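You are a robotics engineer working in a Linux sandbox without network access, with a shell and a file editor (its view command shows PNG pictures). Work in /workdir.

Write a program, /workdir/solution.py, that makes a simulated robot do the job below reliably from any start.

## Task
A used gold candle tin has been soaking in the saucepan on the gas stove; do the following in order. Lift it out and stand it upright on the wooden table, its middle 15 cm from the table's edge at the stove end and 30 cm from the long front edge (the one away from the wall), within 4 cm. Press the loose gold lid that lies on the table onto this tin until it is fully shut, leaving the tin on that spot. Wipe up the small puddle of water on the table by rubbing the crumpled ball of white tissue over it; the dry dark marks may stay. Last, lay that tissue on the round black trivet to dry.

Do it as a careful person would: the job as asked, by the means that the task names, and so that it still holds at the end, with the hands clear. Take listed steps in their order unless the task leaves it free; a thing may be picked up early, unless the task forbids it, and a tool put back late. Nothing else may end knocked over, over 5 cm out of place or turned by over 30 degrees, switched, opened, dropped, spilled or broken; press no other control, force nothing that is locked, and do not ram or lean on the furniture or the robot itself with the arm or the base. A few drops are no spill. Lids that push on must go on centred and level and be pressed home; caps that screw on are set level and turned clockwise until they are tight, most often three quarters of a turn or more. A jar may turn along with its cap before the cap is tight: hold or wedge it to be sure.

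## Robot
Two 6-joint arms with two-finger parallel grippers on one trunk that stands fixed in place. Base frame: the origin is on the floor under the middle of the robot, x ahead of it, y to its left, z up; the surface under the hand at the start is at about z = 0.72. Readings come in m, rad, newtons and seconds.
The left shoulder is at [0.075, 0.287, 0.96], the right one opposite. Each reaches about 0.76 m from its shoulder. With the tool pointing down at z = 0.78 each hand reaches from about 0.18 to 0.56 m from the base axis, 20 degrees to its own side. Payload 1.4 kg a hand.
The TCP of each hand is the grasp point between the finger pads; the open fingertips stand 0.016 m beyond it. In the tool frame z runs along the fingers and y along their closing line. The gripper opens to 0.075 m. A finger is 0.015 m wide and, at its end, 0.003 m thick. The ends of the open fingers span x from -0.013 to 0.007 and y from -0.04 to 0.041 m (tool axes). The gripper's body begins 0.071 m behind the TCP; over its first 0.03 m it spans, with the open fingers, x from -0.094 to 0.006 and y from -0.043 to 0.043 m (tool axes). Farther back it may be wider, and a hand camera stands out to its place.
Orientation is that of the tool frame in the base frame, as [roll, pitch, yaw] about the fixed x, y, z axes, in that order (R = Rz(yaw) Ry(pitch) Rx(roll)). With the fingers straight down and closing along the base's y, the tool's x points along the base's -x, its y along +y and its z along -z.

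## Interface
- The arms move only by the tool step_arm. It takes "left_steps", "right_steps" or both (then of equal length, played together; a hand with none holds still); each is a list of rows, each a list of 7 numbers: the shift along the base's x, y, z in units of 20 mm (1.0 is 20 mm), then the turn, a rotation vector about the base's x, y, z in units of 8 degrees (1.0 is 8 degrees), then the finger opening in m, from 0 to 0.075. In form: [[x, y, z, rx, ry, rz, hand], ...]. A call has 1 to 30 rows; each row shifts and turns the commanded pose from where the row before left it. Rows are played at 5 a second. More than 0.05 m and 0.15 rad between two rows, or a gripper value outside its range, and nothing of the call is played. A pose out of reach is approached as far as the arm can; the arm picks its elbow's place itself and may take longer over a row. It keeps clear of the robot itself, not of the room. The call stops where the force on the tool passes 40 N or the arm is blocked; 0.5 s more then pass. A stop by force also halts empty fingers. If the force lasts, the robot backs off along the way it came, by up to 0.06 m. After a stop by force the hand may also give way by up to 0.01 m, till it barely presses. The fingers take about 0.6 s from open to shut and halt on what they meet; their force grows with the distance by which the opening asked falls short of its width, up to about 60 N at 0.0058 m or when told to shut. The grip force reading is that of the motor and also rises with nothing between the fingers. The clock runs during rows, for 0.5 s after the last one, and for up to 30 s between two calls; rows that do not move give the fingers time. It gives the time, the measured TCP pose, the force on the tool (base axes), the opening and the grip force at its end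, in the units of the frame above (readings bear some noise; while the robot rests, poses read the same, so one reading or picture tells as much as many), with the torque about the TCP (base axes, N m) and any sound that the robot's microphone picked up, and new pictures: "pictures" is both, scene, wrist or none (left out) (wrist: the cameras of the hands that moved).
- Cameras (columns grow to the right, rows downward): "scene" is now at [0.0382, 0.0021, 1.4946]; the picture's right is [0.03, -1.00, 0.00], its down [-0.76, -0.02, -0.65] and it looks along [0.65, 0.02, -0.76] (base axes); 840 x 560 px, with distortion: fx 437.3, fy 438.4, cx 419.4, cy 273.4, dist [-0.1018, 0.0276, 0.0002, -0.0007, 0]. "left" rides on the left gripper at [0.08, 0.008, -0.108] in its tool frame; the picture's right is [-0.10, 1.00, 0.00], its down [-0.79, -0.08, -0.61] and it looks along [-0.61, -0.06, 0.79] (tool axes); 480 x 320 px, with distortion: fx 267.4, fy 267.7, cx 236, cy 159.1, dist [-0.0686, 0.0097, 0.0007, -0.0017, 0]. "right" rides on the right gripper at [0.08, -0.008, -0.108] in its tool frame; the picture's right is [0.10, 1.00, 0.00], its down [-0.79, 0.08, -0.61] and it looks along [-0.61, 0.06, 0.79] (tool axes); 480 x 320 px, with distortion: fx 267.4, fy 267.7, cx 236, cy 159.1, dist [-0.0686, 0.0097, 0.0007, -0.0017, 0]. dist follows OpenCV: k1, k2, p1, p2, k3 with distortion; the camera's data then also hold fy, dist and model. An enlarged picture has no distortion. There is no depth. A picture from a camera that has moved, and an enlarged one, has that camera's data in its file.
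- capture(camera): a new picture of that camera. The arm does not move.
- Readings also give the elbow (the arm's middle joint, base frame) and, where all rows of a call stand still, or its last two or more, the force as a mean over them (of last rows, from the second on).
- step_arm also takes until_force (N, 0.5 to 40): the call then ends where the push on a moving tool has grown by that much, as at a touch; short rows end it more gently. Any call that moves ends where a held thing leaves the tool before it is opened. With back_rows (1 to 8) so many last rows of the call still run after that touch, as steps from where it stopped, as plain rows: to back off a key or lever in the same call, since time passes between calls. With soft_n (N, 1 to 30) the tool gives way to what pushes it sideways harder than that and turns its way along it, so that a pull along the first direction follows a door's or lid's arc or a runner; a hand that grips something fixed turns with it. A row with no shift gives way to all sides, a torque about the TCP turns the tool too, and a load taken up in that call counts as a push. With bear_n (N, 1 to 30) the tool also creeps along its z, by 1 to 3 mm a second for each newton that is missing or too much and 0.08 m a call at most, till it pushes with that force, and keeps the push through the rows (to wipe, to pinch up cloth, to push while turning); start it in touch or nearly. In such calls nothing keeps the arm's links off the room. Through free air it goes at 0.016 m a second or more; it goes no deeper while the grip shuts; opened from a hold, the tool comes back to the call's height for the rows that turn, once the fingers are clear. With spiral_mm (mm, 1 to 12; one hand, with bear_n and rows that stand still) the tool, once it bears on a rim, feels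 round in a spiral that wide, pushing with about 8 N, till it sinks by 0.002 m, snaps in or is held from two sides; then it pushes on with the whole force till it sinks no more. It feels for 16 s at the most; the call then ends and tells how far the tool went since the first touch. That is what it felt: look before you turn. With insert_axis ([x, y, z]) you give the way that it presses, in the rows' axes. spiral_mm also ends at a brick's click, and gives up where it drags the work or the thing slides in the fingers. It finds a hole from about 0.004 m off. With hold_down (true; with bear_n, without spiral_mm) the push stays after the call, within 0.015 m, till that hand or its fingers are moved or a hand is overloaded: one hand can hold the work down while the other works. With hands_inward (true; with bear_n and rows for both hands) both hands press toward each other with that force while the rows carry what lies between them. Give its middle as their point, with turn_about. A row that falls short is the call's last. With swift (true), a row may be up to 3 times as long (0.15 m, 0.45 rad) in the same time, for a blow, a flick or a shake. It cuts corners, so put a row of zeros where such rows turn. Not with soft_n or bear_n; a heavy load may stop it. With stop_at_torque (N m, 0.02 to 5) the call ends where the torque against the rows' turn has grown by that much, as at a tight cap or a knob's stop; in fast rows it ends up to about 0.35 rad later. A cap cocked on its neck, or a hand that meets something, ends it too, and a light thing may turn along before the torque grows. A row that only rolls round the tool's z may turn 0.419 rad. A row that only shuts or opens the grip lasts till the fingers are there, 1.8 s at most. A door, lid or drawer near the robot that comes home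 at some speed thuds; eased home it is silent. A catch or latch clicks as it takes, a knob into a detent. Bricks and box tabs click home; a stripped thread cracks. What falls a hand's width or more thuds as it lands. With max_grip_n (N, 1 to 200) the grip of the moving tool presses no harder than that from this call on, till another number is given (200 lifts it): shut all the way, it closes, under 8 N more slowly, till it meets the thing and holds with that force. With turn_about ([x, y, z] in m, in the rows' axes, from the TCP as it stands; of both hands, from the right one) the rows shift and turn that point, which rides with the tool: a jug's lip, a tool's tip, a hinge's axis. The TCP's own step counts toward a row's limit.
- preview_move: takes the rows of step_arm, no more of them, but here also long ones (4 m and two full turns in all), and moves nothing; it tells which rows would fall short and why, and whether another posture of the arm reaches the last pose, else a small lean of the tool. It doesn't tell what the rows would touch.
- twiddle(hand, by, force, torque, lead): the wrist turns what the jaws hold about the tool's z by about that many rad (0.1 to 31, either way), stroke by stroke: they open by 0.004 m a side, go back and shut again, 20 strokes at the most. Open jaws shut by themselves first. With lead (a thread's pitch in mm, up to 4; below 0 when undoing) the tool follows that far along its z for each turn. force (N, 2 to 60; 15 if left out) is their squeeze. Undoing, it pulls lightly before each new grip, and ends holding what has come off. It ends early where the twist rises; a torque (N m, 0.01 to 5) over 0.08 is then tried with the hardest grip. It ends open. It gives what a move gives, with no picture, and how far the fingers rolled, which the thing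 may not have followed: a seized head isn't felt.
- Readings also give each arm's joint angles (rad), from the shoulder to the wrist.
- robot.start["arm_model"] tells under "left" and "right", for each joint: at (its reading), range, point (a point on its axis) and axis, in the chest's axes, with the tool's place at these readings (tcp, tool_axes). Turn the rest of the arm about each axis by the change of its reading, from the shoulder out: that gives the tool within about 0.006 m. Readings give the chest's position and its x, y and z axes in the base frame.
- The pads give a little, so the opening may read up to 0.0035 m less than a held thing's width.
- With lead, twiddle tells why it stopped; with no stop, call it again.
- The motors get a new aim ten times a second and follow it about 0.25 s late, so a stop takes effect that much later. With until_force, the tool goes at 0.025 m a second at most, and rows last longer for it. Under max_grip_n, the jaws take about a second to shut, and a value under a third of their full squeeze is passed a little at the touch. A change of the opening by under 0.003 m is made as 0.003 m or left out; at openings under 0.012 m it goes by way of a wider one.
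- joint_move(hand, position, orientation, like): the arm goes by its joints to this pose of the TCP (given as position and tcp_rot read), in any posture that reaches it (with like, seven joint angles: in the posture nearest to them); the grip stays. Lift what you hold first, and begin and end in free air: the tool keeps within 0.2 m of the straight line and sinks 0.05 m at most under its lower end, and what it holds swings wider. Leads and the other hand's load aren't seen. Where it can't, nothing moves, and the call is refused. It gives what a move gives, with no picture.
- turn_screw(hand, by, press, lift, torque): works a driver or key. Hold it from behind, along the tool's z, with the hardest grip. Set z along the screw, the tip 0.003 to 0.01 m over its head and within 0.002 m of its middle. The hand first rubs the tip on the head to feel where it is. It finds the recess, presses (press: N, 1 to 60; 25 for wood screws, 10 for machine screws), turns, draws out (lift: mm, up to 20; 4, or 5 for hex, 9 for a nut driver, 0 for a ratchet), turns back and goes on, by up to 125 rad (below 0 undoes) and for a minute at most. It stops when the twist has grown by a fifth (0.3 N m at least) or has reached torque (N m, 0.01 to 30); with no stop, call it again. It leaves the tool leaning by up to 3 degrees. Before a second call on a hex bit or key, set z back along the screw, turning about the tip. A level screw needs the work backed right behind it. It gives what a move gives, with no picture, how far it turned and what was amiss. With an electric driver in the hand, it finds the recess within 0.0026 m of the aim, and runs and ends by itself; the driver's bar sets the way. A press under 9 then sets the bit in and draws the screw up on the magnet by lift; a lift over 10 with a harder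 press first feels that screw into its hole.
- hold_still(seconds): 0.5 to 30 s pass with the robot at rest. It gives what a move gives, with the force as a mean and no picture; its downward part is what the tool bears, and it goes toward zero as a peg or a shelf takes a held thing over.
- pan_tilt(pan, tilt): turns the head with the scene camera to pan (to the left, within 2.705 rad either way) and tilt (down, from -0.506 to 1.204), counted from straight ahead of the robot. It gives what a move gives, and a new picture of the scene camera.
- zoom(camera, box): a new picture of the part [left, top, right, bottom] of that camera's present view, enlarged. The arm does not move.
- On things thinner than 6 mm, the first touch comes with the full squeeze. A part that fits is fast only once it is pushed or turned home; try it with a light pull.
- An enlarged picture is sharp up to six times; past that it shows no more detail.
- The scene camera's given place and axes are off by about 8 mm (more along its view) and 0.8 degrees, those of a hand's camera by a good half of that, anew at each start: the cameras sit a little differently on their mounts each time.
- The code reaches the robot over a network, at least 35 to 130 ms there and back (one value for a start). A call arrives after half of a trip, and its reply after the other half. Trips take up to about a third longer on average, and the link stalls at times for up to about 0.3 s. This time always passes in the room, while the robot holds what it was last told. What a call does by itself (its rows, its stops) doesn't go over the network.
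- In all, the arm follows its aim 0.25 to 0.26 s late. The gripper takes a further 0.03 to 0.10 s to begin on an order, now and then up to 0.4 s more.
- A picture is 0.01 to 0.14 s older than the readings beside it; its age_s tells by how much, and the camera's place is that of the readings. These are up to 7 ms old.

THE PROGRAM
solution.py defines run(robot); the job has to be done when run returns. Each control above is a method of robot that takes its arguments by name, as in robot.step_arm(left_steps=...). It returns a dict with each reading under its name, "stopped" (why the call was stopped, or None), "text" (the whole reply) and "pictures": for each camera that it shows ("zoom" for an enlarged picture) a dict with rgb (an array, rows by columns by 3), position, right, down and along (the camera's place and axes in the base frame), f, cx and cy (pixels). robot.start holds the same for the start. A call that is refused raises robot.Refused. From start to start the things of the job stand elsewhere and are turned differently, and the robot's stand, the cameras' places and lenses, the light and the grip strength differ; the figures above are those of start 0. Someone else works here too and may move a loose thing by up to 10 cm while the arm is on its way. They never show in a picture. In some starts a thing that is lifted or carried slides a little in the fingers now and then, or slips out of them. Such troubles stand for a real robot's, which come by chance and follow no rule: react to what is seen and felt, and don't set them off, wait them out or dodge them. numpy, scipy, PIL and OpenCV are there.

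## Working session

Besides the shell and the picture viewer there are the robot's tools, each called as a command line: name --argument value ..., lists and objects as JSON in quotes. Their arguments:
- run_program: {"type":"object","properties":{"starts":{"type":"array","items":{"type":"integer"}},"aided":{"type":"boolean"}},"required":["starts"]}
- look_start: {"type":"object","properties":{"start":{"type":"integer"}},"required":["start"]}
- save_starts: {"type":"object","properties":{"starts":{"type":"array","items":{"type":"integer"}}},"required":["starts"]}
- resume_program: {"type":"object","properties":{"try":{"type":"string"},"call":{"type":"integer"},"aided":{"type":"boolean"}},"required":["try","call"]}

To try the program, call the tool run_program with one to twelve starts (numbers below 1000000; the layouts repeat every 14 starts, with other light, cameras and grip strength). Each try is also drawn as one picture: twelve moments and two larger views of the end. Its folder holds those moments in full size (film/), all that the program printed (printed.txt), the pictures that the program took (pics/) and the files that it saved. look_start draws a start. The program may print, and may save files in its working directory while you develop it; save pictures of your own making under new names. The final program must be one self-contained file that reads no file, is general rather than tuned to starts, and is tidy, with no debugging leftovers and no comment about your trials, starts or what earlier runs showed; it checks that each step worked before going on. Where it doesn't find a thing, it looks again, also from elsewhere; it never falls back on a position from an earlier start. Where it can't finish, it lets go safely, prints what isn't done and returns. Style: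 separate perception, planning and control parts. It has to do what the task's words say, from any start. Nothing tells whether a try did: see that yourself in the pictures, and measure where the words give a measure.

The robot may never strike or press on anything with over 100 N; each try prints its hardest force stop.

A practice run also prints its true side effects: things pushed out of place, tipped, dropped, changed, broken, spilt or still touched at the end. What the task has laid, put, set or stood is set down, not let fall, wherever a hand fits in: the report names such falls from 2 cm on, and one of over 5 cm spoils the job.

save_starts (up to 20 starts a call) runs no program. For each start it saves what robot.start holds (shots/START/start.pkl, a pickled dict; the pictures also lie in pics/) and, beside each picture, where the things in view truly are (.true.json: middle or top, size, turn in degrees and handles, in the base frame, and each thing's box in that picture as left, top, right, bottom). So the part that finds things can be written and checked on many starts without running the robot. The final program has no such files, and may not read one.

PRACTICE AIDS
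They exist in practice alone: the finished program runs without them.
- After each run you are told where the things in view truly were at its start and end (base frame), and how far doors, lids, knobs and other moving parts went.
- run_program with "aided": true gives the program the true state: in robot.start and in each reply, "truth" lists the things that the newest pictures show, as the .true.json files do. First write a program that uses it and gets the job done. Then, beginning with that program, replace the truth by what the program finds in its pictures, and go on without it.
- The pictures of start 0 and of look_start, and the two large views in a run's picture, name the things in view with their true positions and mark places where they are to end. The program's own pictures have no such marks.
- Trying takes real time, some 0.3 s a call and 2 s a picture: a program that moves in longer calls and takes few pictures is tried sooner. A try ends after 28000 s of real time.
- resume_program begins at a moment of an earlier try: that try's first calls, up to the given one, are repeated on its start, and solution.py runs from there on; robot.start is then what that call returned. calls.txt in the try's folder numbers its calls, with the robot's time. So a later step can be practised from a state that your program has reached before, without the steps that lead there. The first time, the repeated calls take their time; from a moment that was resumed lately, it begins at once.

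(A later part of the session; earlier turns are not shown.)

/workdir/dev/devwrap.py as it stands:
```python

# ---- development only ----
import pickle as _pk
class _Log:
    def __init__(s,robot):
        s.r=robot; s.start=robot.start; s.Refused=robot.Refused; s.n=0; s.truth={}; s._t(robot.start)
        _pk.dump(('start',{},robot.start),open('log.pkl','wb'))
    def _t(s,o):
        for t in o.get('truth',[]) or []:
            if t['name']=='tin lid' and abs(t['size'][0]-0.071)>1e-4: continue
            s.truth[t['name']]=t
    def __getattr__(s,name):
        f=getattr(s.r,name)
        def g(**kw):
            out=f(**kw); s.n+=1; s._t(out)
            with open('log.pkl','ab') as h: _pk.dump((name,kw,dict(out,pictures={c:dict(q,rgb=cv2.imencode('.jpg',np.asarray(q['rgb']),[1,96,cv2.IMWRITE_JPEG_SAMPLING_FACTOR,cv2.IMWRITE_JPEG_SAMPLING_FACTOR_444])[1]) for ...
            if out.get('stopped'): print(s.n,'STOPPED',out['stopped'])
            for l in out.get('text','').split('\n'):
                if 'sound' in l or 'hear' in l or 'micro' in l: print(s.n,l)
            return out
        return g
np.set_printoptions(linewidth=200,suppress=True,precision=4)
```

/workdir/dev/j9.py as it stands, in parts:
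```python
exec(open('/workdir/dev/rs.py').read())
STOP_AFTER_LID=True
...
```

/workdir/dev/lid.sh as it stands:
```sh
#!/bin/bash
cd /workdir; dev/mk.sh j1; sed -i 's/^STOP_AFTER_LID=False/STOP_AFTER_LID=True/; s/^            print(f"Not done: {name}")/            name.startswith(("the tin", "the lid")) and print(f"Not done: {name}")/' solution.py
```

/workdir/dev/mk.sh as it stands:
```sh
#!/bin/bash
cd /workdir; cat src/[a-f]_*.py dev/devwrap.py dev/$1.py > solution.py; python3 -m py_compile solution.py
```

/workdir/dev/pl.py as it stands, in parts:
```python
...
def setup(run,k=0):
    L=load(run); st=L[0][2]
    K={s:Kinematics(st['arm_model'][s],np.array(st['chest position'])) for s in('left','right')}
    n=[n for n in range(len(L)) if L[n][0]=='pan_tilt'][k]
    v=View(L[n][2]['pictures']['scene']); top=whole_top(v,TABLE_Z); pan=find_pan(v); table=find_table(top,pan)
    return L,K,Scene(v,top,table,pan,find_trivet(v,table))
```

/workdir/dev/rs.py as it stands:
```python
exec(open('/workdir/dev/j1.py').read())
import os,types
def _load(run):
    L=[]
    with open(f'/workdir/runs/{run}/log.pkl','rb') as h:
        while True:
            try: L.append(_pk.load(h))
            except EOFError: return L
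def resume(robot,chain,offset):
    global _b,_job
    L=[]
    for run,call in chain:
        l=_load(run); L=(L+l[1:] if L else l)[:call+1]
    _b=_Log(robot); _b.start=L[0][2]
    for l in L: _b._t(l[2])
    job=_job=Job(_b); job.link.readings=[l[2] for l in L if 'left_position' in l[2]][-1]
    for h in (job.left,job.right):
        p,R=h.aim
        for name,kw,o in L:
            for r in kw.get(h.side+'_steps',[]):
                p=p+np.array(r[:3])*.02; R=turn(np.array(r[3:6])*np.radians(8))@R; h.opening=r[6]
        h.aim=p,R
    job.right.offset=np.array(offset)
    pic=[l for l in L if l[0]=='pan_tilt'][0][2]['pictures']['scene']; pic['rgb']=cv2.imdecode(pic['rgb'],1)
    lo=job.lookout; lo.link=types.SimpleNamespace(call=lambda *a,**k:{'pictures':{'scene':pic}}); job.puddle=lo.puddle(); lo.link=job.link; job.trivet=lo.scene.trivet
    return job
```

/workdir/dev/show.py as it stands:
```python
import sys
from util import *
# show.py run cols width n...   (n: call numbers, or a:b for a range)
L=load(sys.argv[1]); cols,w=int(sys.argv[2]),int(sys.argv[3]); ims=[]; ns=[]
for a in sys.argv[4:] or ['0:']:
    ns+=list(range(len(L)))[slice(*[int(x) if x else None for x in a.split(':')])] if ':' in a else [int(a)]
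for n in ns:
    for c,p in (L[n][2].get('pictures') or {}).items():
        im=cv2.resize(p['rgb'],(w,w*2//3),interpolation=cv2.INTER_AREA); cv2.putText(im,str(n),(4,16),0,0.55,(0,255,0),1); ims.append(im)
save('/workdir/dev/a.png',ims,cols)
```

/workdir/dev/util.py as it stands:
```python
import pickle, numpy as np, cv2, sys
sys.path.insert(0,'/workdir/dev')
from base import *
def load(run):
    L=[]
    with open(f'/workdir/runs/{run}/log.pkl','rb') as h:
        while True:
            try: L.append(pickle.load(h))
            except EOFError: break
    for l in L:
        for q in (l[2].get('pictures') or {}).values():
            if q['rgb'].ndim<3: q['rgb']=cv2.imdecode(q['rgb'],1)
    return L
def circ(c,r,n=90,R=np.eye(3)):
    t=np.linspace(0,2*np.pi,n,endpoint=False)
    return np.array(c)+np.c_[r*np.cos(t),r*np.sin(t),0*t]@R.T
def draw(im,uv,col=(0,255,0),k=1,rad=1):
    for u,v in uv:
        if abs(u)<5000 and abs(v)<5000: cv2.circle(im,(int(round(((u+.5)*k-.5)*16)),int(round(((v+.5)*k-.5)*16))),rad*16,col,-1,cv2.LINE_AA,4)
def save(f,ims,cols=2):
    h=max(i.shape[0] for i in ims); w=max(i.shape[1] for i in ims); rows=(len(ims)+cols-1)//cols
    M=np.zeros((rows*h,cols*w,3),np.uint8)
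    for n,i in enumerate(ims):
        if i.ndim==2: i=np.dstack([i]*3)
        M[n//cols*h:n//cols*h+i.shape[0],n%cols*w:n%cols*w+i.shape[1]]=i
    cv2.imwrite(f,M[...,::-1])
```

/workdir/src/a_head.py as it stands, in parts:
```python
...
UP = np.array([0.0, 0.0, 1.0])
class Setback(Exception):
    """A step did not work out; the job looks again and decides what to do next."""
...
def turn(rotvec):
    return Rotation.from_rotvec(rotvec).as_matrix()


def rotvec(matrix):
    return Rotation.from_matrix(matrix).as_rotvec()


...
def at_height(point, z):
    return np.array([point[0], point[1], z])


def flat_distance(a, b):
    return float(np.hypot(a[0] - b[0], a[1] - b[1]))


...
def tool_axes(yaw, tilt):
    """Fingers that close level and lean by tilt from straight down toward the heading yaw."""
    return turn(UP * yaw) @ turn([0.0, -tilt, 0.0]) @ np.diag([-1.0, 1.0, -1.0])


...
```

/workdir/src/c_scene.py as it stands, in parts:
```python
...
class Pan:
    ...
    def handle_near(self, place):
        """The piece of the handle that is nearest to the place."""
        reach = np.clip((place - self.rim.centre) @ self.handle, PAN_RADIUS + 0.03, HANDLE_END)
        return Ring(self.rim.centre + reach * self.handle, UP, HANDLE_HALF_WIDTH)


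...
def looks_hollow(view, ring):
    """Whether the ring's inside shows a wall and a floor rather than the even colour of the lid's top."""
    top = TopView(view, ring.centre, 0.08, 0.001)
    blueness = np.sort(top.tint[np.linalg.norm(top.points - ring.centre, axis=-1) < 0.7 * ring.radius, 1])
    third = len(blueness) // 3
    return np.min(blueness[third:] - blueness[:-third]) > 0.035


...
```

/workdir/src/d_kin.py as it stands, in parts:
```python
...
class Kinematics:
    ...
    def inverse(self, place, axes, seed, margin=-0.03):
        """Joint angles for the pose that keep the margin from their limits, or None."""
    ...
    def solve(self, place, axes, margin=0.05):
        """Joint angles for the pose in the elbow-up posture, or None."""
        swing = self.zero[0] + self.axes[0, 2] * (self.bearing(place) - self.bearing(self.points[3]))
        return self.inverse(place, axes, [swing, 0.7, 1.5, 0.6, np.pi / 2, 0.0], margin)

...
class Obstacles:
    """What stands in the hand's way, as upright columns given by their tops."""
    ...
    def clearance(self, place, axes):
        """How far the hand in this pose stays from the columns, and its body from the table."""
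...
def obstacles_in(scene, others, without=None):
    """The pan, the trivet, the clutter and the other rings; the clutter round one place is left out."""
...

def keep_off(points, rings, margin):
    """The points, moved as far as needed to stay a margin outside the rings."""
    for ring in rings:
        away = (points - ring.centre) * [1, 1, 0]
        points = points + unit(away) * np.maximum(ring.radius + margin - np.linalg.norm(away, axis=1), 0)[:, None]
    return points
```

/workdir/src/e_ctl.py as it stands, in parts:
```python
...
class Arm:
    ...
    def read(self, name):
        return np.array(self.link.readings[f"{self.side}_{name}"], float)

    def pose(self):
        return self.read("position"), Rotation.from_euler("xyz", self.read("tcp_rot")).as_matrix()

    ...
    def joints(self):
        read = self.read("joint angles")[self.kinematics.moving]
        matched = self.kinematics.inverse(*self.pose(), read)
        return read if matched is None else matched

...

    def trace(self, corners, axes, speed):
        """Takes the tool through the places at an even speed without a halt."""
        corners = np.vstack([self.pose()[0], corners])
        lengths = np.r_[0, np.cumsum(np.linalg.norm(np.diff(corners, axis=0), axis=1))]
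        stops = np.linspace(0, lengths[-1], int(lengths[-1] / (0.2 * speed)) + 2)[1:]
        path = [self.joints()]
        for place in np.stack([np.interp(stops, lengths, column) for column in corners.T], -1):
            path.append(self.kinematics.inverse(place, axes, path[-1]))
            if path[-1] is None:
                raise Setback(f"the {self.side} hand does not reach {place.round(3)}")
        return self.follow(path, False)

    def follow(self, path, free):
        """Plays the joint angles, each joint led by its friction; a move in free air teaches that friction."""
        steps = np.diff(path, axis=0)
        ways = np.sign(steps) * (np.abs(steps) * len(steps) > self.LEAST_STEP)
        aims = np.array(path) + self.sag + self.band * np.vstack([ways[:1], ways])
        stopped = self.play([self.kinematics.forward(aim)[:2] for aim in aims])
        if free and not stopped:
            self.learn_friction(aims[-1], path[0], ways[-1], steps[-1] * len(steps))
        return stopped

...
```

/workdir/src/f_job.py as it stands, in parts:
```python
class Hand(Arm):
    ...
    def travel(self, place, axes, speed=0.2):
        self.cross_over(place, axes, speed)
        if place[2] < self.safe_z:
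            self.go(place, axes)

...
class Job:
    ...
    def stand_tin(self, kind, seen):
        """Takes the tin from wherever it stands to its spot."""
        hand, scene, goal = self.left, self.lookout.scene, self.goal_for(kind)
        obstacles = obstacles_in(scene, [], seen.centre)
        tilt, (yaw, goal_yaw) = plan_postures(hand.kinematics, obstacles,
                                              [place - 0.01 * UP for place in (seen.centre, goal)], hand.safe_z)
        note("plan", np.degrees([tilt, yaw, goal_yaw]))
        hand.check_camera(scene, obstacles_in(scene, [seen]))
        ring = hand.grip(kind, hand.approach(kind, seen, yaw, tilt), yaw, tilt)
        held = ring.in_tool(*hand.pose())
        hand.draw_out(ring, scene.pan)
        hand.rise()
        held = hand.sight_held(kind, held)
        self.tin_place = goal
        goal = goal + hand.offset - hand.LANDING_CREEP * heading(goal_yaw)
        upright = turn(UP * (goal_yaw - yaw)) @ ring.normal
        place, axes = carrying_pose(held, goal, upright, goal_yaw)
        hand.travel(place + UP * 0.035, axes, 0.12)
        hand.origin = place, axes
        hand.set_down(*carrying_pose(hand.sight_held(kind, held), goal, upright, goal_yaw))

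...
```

View /workdir/runs/044_start56/film.png

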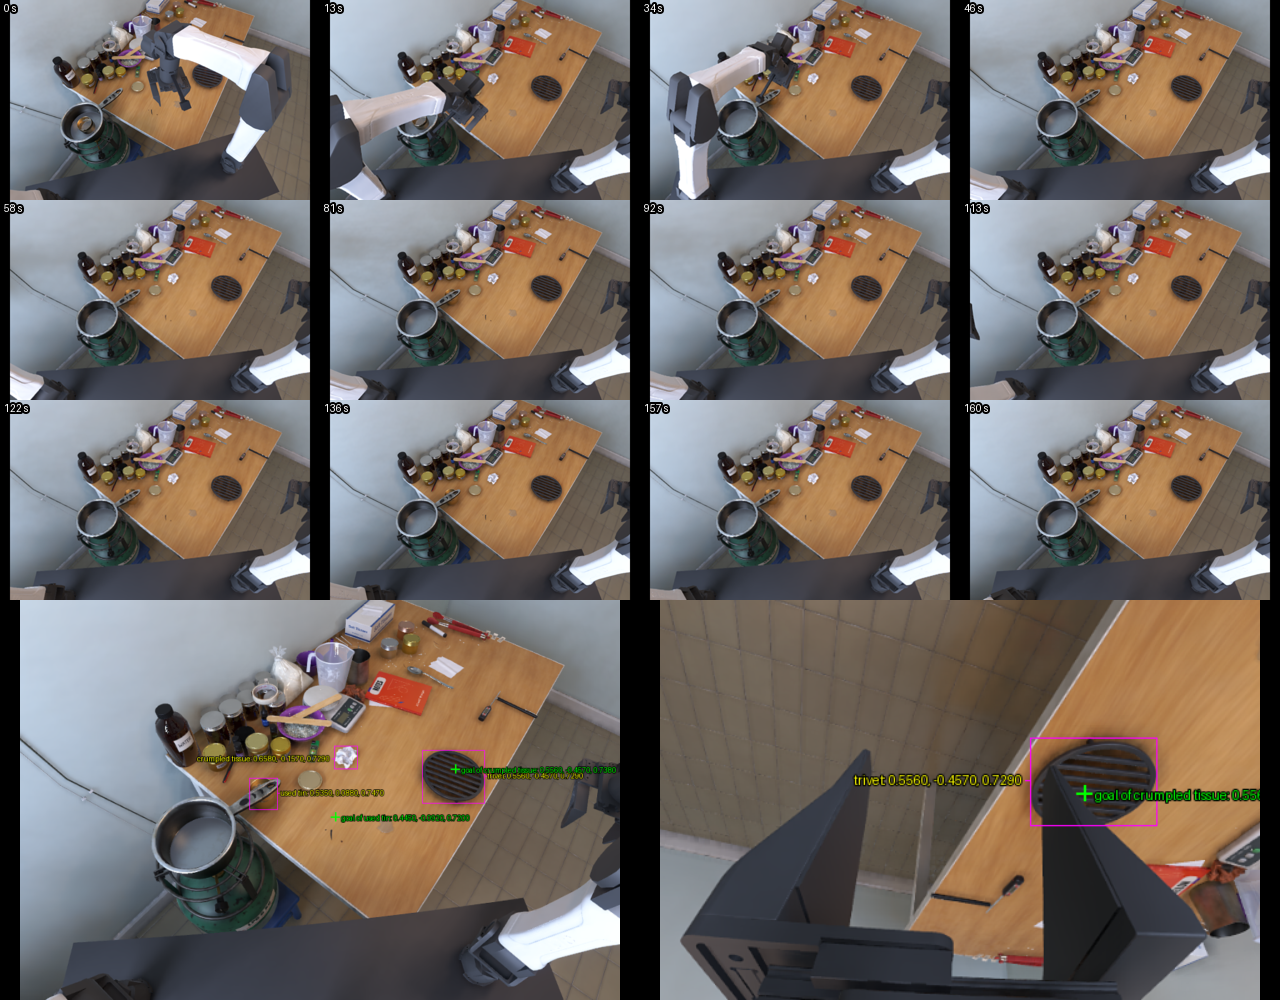

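```bash
cd /workdir; python3 - <<'E'
p='dev/rs.py'; s=open(p).read()
s=s.replace("        h.aim=p,R","            if o.get('stopped') and h.side+'_steps' in kw: p,R=np.array(o[h.side+'_position']),Rotation.from_euler('xyz',o[h.side+'_tcp_rot']).as_matrix()\n        h.aim=p,R")
open(p,'w').write(s)
E
sed -i 's/blueness\[:-third\]) > 0.035/blueness[:-third]) > 0.022/' src/c_scene.py; dev/mk.sh j9
```

```text
(no output)
```

resume_program --try "041_start56" --call 20 --aided true

```text
start 56: the program ran to its end; ended at 138 s after 53 calls; force stops 0; side effects: none; picture: runs/046_start56/film.png
truly, at the start (base frame, m): used tin middle [0.389, 0.233, 0.775], turned -45.0 degrees; table middle top [0.601, -0.177, 0.72], turned -45.0 degrees; crumpled tissue middle [0.658, -0.157, 0.729], its own corners [[0.613, -0.15, 0.726], [0.663, -0.19, 0.72], [0.699, -0.158, 0.72], [0.656, -0.124, 0.721]], 61% lying open; trivet top [0.556, -0.457, 0.738], turned -122.0 degrees; saucepan middle [0.431, 0.176, 0.785], turned -57.0 degrees; tin lid middle [0.58, -0.042, 0.726], turned -45.0 degrees; gas knob middle [0.272, 0.213, 0.644], turned to -0.0 degrees (shut 0.0, open -120.0)
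truly, at the end (base frame, m): used tin middle [0.535, 0.088, 0.747], turned -88.0 degrees; table middle top [0.601, -0.177, 0.72], turned -45.0 degrees; crumpled tissue middle [0.658, -0.157, 0.729], its own corners [[0.613, -0.15, 0.726], [0.663, -0.19, 0.72], [0.699, -0.158, 0.72], [0.656, -0.124, 0.721]], 61% lying open; trivet top [0.556, -0.457, 0.738], turned -122.0 degrees; saucepan middle [0.431, 0.176, 0.785], turned -57.0 degrees; trivet middle [0.556, -0.457, 0.729], turned -122.0 degrees; gas knob middle [0.272, 0.213, 0.644], turned to -0.0 degrees (shut 0.0, open -120.0)
truly, parts that move: gas knob turns from 0 (shut) to -120 (open) degrees: -0 at the start, -0 to -0 on the way, -0 at the end
041_start56 20
Setback: the tin is not where the left hand expects it
Setback: the tin is not where the left hand expects it
Setback: the tin is not where the left hand expects it
Setback: the tin is not where the left hand expects it
Setback: the tin is not where the left hand expects it
Not done: the tin stands on its spot
Not done: the lid is shut
Not done: the puddle is wiped up
Not done: the tissue lies on the trivet
53 end 0
```

```bash
cd /workdir; cat runs/046_start56/notes.txt | grep -v 'guess.* 0\.[0-4][0-9]* [TF]'; cd dev; python3 show.py 046_start56 2 640 13:32
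```

```text
8 t=45   guess tin [0.4651 0.012  0.774 ] 0.06 [ 0.5316 -0.0323  0.774 ] 0.7 False
14 t=45   guess tin [0.4651 0.122  0.774 ] 0.06 [0.5192 0.0943 0.774 ] 0.55 True
14 t=45 tin tin [0.5192 0.0943 0.774 ] 0.55 spot [ 0.4345 -0.0851  0.72  ] off 0.1984
14 t=45 plan [ 20.       0.8844 -46.5203]
17 t=57 calib left True [3.6 2.2 3.9]
21 t=64   sight tin [0.5589 0.0916 0.7458] [-2.9  9.8] sup 0.39 moved [ 39.7  -2.7 -28.2] tool [-26.6  -1.2 125.7]
21 t=64 Setback the tin is not where the left hand expects it
25 t=71   guess tin [0.5192 0.0943 0.774 ] 0.06 [0.5188 0.0946 0.774 ] 0.55 True
25 t=71 tin tin [0.5188 0.0946 0.774 ] 0.55 spot [ 0.4345 -0.0851  0.72  ] off 0.1985
25 t=71 plan [ 20.       0.8942 -46.5203]
28 t=80   sight tin [0.5578 0.0861 0.7476] [-3.3  8.7] sup 0.41 moved [ 39.   -8.5 -26.4] tool [-27.7  -9.4 124.4]
28 t=80 Setback the tin is not where the left hand expects it
32 t=87   guess tin [0.5188 0.0946 0.774 ] 0.06 [0.5187 0.0947 0.774 ] 0.55 True
32 t=87 tin tin [0.5187 0.0947 0.774 ] 0.55 spot [ 0.4345 -0.0851  0.72  ] off 0.1985
32 t=87 plan [ 20.       0.895  -46.5203]
35 t=97   sight tin [0.5503 0.0889 0.75  ] [-9.  2.] sup 0.33 moved [ 31.6  -5.7 -24. ] tool [-18.8  -6.9 118.6]
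35 t=97 Setback the tin is not where the left hand expects it
39 t=104   guess tin [0.5187 0.0947 0.774 ] 0.06 [0.5186 0.0947 0.774 ] 0.55 True
39 t=104 tin tin [0.5186 0.0947 0.774 ] 0.55 spot [ 0.4345 -0.0851  0.72  ] off 0.1985
39 t=104 plan [ 20.       0.8978 -46.5203]
42 t=113   sight tin [0.5589 0.0879 0.7454] [-4.2  9.6] sup 0.4 moved [ 40.3  -6.9 -28.6] tool [-27.2  -7.5 126.7]
42 t=113 Setback the tin is not where the left hand expects it
46 t=120   guess tin [0.5186 0.0947 0.774 ] 0.06 [0.5187 0.0946 0.774 ] 0.54 True
46 t=120 tin tin [0.5187 0.0946 0.774 ] 0.54 spot [ 0.4345 -0.0851  0.72  ] off 0.1985
46 t=120 plan [ 20.       0.8888 -46.5203]
49 t=130   sight tin [0.5589 0.0871 0.7463] [-3.1  9.3] sup 0.39 moved [ 40.3  -7.6 -27.7] tool [-28.   -7.5 126.2]
49 t=130 Setback the tin is not where the left hand expects it
53 t=137   guess tin [0.5187 0.0946 0.774 ] 0.06 [0.5187 0.0947 0.774 ] 0.54 True
53 t=137 tin tin [0.5187 0.0947 0.774 ] 0.54 spot [ 0.4345 -0.0851  0.72  ] off 0.1985
53 t=137 end 0 
```

View /workdir/dev/a.png

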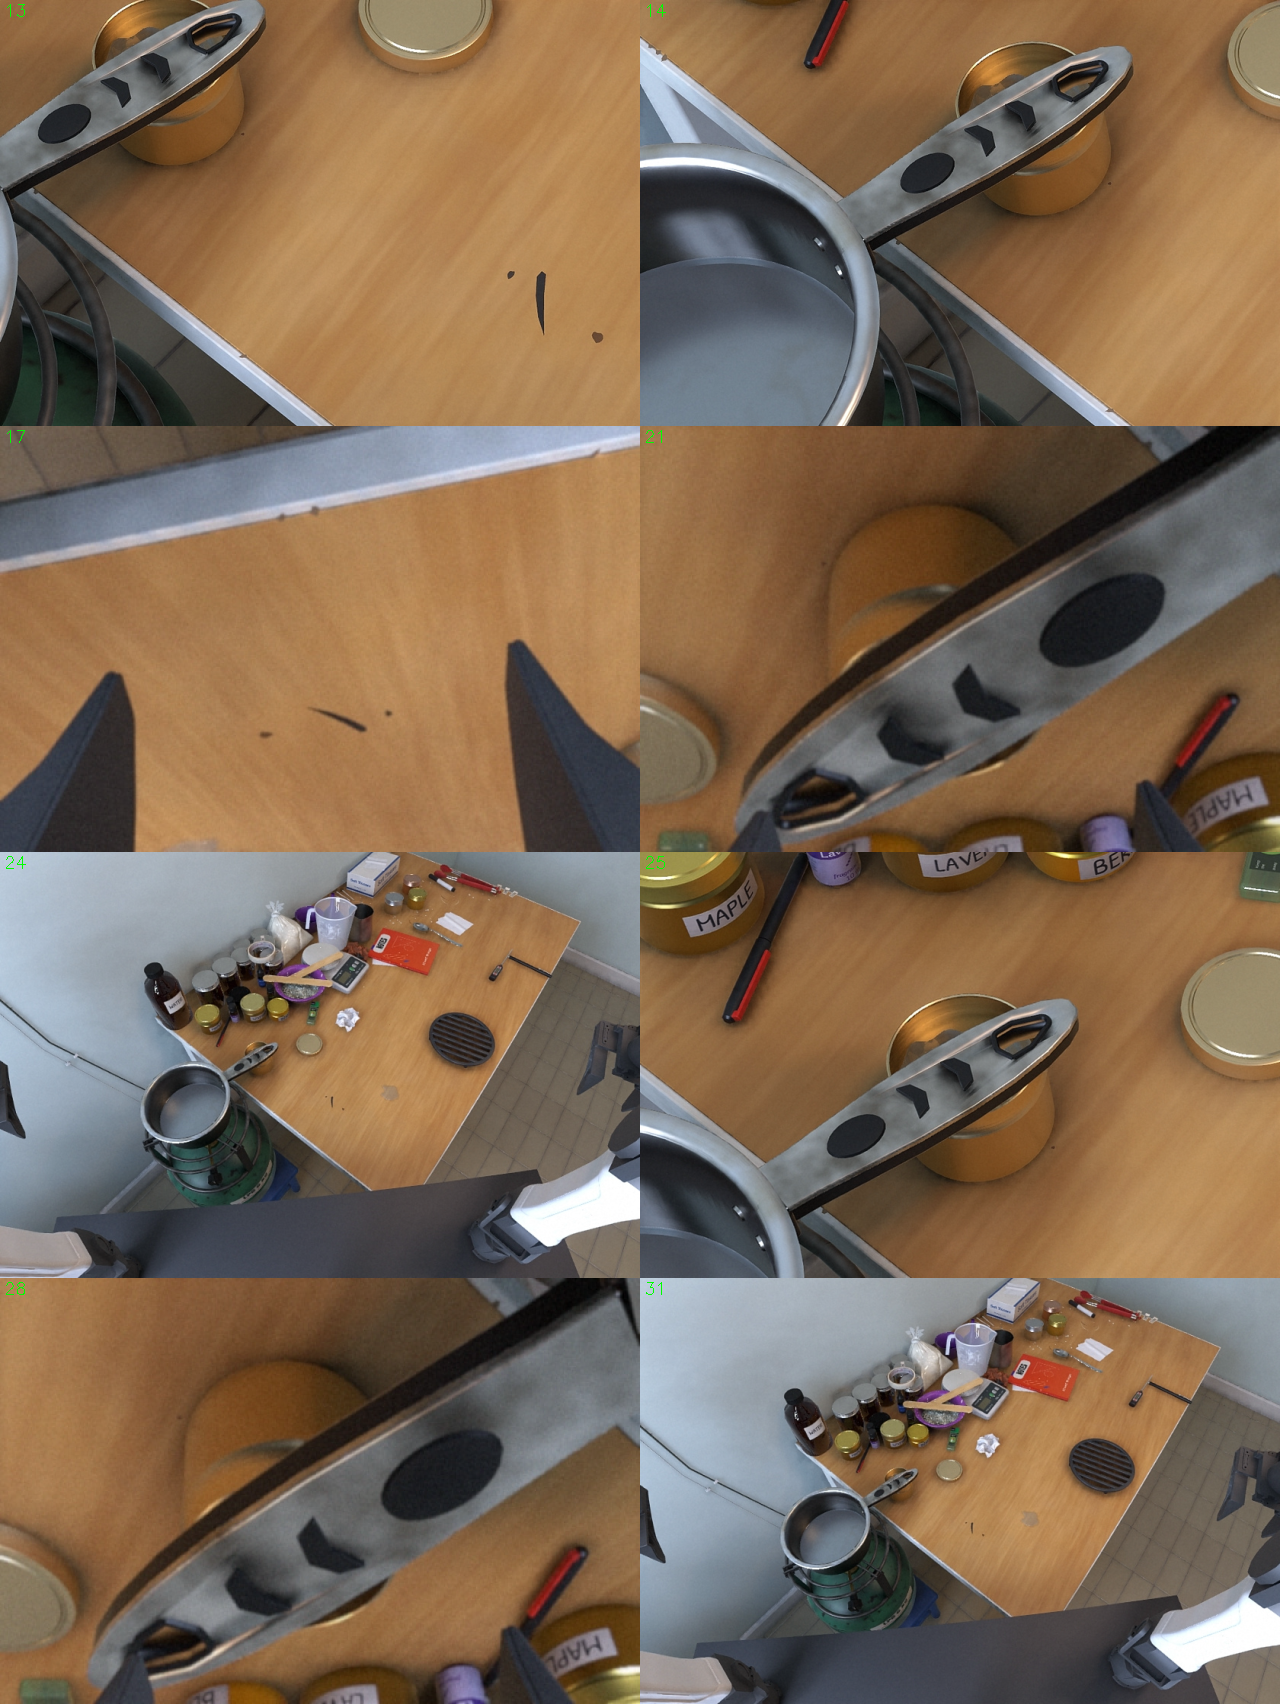

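```bash
cd /workdir/dev; cat pl.py; cat util.py | head -30; cat > t16.py <<'E'
from pl import *
L,K,scene=setup('041_start56')
k=K['left']; pan=scene.pan; print(pan.rim.centre,pan.handle)
n=np.cross(UP,pan.handle)
F0=Obstacles.FINGERS.copy()
for along,lat in ((.207,.039),(.19,.03),(.2,.06),(.18,.085),(.25,.03),(.22,0.015),(.21,-0.03),(.21,-0.05)):
    c=at_height(pan.rim.centre+along*pan.handle+lat*n,.774); ob=obstacles_in(scene,[],c)
    for aside,op in ((0,.075),(.033,.075),(-.033,.075),(.033,.04),(-.033,.04)):
        F=F0.copy(); F[:,1]-=np.sign(F[:,1])*(.075-op)/2; Obstacles.FINGERS=F
        res=[]
        for tilt in (12,16,20,26,32,40):
            for y in range(-110,50,10):
                ax=tool_axes(np.radians(y),np.radians(tilt)); p=c+aside*ax[:,1]-.008*UP
                if k.solve(p,ax) is None or k.solve(at_height(p,.88),ax) is None: continue
                res.append((round(min(ob.clearance(p+h*UP,ax) for h in (0,.04))*1e3),tilt,y))
        print(along,lat,aside,op,sorted(res)[::-1][:4])
E
python3 t16.py
```

```text
import sys,glob,time; sys.path.insert(0,'/workdir/dev')
from util import load,save,draw
exec(''.join(open(f).read()+'\n' for f in sorted(glob.glob('/workdir/src/[abcd]*.py'))))
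np.set_printoptions(linewidth=200,suppress=True,precision=4)
def setup(run,k=0):
    L=load(run); st=L[0][2]
    K={s:Kinematics(st['arm_model'][s],np.array(st['chest position'])) for s in('left','right')}
    n=[n for n in range(len(L)) if L[n][0]=='pan_tilt'][k]
    v=View(L[n][2]['pictures']['scene']); top=whole_top(v,TABLE_Z); pan=find_pan(v); table=find_table(top,pan)
    return L,K,Scene(v,top,table,pan,find_trivet(v,table))
import pickle, numpy as np, cv2, sys
sys.path.insert(0,'/workdir/dev')
from base import *
def load(run):
    L=[]
    with open(f'/workdir/runs/{run}/log.pkl','rb') as h:
        while True:
            try: L.append(pickle.load(h))
            except EOFError: break
    for l in L:
        for q in (l[2].get('pictures') or {}).values():
            if q['rgb'].ndim<3: q['rgb']=cv2.imdecode(q['rgb'],1)
    return L
def circ(c,r,n=90,R=np.eye(3)):
    t=np.linspace(0,2*np.pi,n,endpoint=False)
    return np.array(c)+np.c_[r*np.cos(t),r*np.sin(t),0*t]@R.T
def draw(im,uv,col=(0,255,0),k=1,rad=1):
    for u,v in uv:
        if abs(u)<5000 and abs(v)<5000: cv2.circle(im,(int(round(((u+.5)*k-.5)*16)),int(round(((v+.5)*k-.5)*16))),rad*16,col,-1,cv2.LINE_AA,4)
def save(f,ims,cols=2):
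    h=max(i.shape[0] for i in ims); w=max(i.shape[1] for i in ims); rows=(len(ims)+cols-1)//cols
    M=np.zeros((rows*h,cols*w,3),np.uint8)
    for n,i in enumerate(ims):
        if i.ndim==2: i=np.dstack([i]*3)
        M[n//cols*h:n//cols*h+i.shape[0],n%cols*w:n%cols*w+i.shape[1]]=i
    cv2.imwrite(f,M[...,::-1])
[0.376 0.242 0.829] [ 0.5225 -0.8526  0.    ]
0.207 0.039 0 0.075 [(8, 12, 20), (7, 12, 30), (6, 12, 10), (4, 40, 30)]
0.207 0.039 0.033 0.075 [(7, 12, 30), (7, 12, 20), (4, 40, -90), (4, 20, -70)]
0.207 0.039 -0.033 0.075 [(7, 16, -60), (7, 12, -60), (6, 16, -80), (6, 12, -10)]
0.207 0.039 0.033 0.04 [(7, 40, -90), (7, 32, -70), (7, 12, 30), (6, 26, -70)]
0.207 0.039 -0.033 0.04 [(6, 12, -10), (6, 12, -20), (6, 12, -30), (6, 12, -40)]
0.19 0.03 0 0.075 [(4, 20, -90), (4, 16, -90), (4, 12, -90), (3, 40, 10)]
0.19 0.03 0.033 0.075 [(3, 40, 20), (3, 32, -80), (3, 26, -100), (3, 20, 0)]
0.19 0.03 -0.033 0.075 [(8, 12, -50), (7, 12, 0), (7, 12, -10), (7, 12, -20)]
0.19 0.03 0.033 0.04 [(5, 16, -50), (5, 16, -60), (5, 12, -50), (5, 12, -60)]
0.19 0.03 -0.033 0.04 [(7, 12, -50), (6, 16, -50), (6, 16, -60), (6, 12, -40)]
0.2 0.06 0 0.075 [(21, 16, 30), (21, 12, 30), (18, 12, 20), (16, 20, 30)]
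0.2 0.06 0.033 0.075 [(14, 12, 20), (14, 12, 10), (13, 12, 0), (12, 40, -70)]
0.2 0.06 -0.033 0.075 [(15, 20, 20), (9, 26, 30), (9, 26, 20), (9, 20, 10)]
0.2 0.06 0.033 0.04 [(23, 40, -90), (19, 40, -80), (17, 32, -80), (16, 26, -80)]
0.2 0.06 -0.033 0.04 [(15, 20, 20), (9, 26, 30), (9, 26, 20), (9, 20, 10)]
0.18 0.085 0 0.075 [(16, 12, 40), (16, 12, 30), (16, 12, 20), (16, 12, 10)]
0.18 0.085 0.033 0.075 [(35, 40, -70), (33, 40, -80), (32, 40, -90), (32, 32, -70)]
0.18 0.085 -0.033 0.075 [(9, 16, 10), (9, 16, 0), (5, 32, 10), (5, 20, 10)]
0.18 0.085 0.033 0.04 [(43, 40, -90), (39, 40, -80), (38, 32, -80), (36, 40, -70)]
0.18 0.085 -0.033 0.04 [(9, 16, 10), (9, 16, 0), (5, 32, 10), (5, 20, 10)]
0.25 0.03 0 0.075 [(4, 40, -10), (4, 32, 0), (4, 20, -10), (3, 40, -70)]
0.25 0.03 0.033 0.075 [(8, 16, 0), (7, 32, -80), (7, 16, -10), (7, 12, 20)]
0.25 0.03 -0.033 0.075 [(8, 16, -40), (6, 12, -80), (6, 12, -100), (5, 20, -10)]
0.25 0.03 0.033 0.04 [(7, 32, -80), (7, 12, 20), (6, 16, 10), (6, 16, 0)]
0.25 0.03 -0.033 0.04 [(8, 16, -40), (6, 12, -80), (5, 20, -10), (5, 16, -50)]
0.22 0.015 0 0.075 [(8, 16, 0), (7, 12, -20), (7, 12, -30), (7, 12, -70)]
0.22 0.015 0.033 0.075 [(3, 40, 10), (3, 20, 10), (3, 20, 0), (3, 20, -50)]
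0.22 0.015 -0.033 0.075 [(7, 12, -50), (7, 12, -110), (6, 16, -30), (6, 16, -50)]
0.22 0.015 0.033 0.04 [(4, 40, -80), (4, 26, -80), (3, 20, 0), (3, 16, 0)]
0.22 0.015 -0.033 0.04 [(3, 40, 20), (3, 32, -30), (3, 16, -30), (3, 16, -80)]
0.21 -0.03 0 0.075 [(5, 40, 40), (4, 26, 40), (4, 20, 10), (4, 20, -100)]
0.21 -0.03 0.033 0.075 [(8, 12, -40), (7, 12, -60), (7, 12, -70), (6, 16, -110)]
0.21 -0.03 -0.033 0.075 [(4, 26, -10), (4, 12, -100), (3, 40, 20), (3, 32, 40)]
0.21 -0.03 0.033 0.04 [(7, 12, -60), (6, 12, -40), (6, 12, -70), (6, 12, -80)]
0.21 -0.03 -0.033 0.04 [(6, 12, -40), (6, 12, -50), (6, 12, -60), (5, 16, -40)]
0.21 -0.05 0 0.075 [(24, 40, 40), (15, 32, 40), (13, 40, 30), (9, 26, 40)]
0.21 -0.05 0.033 0.075 [(19, 40, 40), (13, 40, 30), (11, 32, 40), (7, 12, -50)]
0.21 -0.05 -0.033 0.075 [(20, 40, 40), (14, 40, 30), (10, 40, 20), (10, 32, 40)]
0.21 -0.05 0.033 0.04 [(16, 40, 40), (13, 40, 30), (6, 32, 40), (6, 20, -110)]
0.21 -0.05 -0.033 0.04 [(17, 40, 40), (15, 40, 30), (15, 40, -30), (14, 40, -20)]
```

```bash
cd /workdir; python3 - <<'E'
p='src/e_ctl.py'; s=open(p).read()
old=s[s.index("    def trace(self"):s.index("    def follow(self")]
new='''    def trace(self, corners, axes, speed):
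        """Takes the tool through the places at an even speed without a halt, turning it to the axes on the way."""
        here, facing = self.pose()
        corners = np.vstack([here, corners])
        lengths = np.r_[0, np.cumsum(np.linalg.norm(np.diff(corners, axis=0), axis=1))]
        swing = rotvec(axes @ facing.T)
        path = [self.joints()]
        for share in np.linspace(0, 1, int(lengths[-1] / (0.2 * speed)) + 2)[1:]:
            place = np.array([np.interp(share * lengths[-1], lengths, column) for column in corners.T])
            path.append(self.kinematics.inverse(place, turn(share * swing) @ facing, path[-1]))
            if path[-1] is None:
                raise Setback(f"the {self.side} hand does not reach {place.round(3)}")
        stopped = self.follow(path, False)
        if stopped:
            raise Setback(f"the {self.side} arm stopped: {stopped}")

'''
s=s.replace(old,new); open(p,'w').write(s)

p='src/d_kin.py'; s=open(p).read()
s=s.replace('''def keep_off(points''','''def past_handle(start, end, pan):
    """A level way between the places that gives the pan's handle a wide berth."""
    return [keep_off(point[None], [pan.handle_near(point)], 0.1)[0] for point in np.linspace(start, end, 5)[2:4]] + [end]


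def keep_off(points''')
open(p,'w').write(s)

p='src/f_job.py'; s=open(p).read()
s=s.replace('''        hand.travel(place + UP * 0.035, axes, 0.12)
        hand.origin = place, axes
''','''        if flat_distance(hand.pose()[0], place) > 0.2:
            hand.trace(past_handle(hand.pose()[0], at_height(place, hand.safe_z), scene.pan), axes, 0.12)
        hand.travel(place + UP * 0.035, axes, 0.12)
        hand.origin = place, axes
''')
open(p,'w').write(s)
E
cd dev; python3 - <<'E'
from pl import *
L,K,scene=setup('041_start56')
for s in ([.375,.239],[.42,.24],[.33,.26],[.41,.2],[.41,.28]):
    print(np.array(past_handle(at_height(s,.91),at_height(scene.table.spot,.91),scene.pan)).ravel())
E
```

```text
[ 0.3602  0.0496  0.91    0.4003 -0.0159  0.91    0.4345 -0.0851  0.91  ]
[ 0.3661  0.04    0.91    0.4033 -0.0207  0.91    0.4345 -0.0851  0.91  ]
[ 0.3494  0.0673  0.91    0.3949 -0.007   0.91    0.4345 -0.0851  0.91  ]
[ 0.3736  0.0277  0.91    0.408  -0.028   0.91    0.4345 -0.0851  0.91  ]
[ 0.3558  0.0568  0.91    0.3981 -0.0123  0.91    0.4345 -0.0851  0.91  ]
```

```bash
cd /workdir; dev/lid.sh
```

```text
(no output)
```

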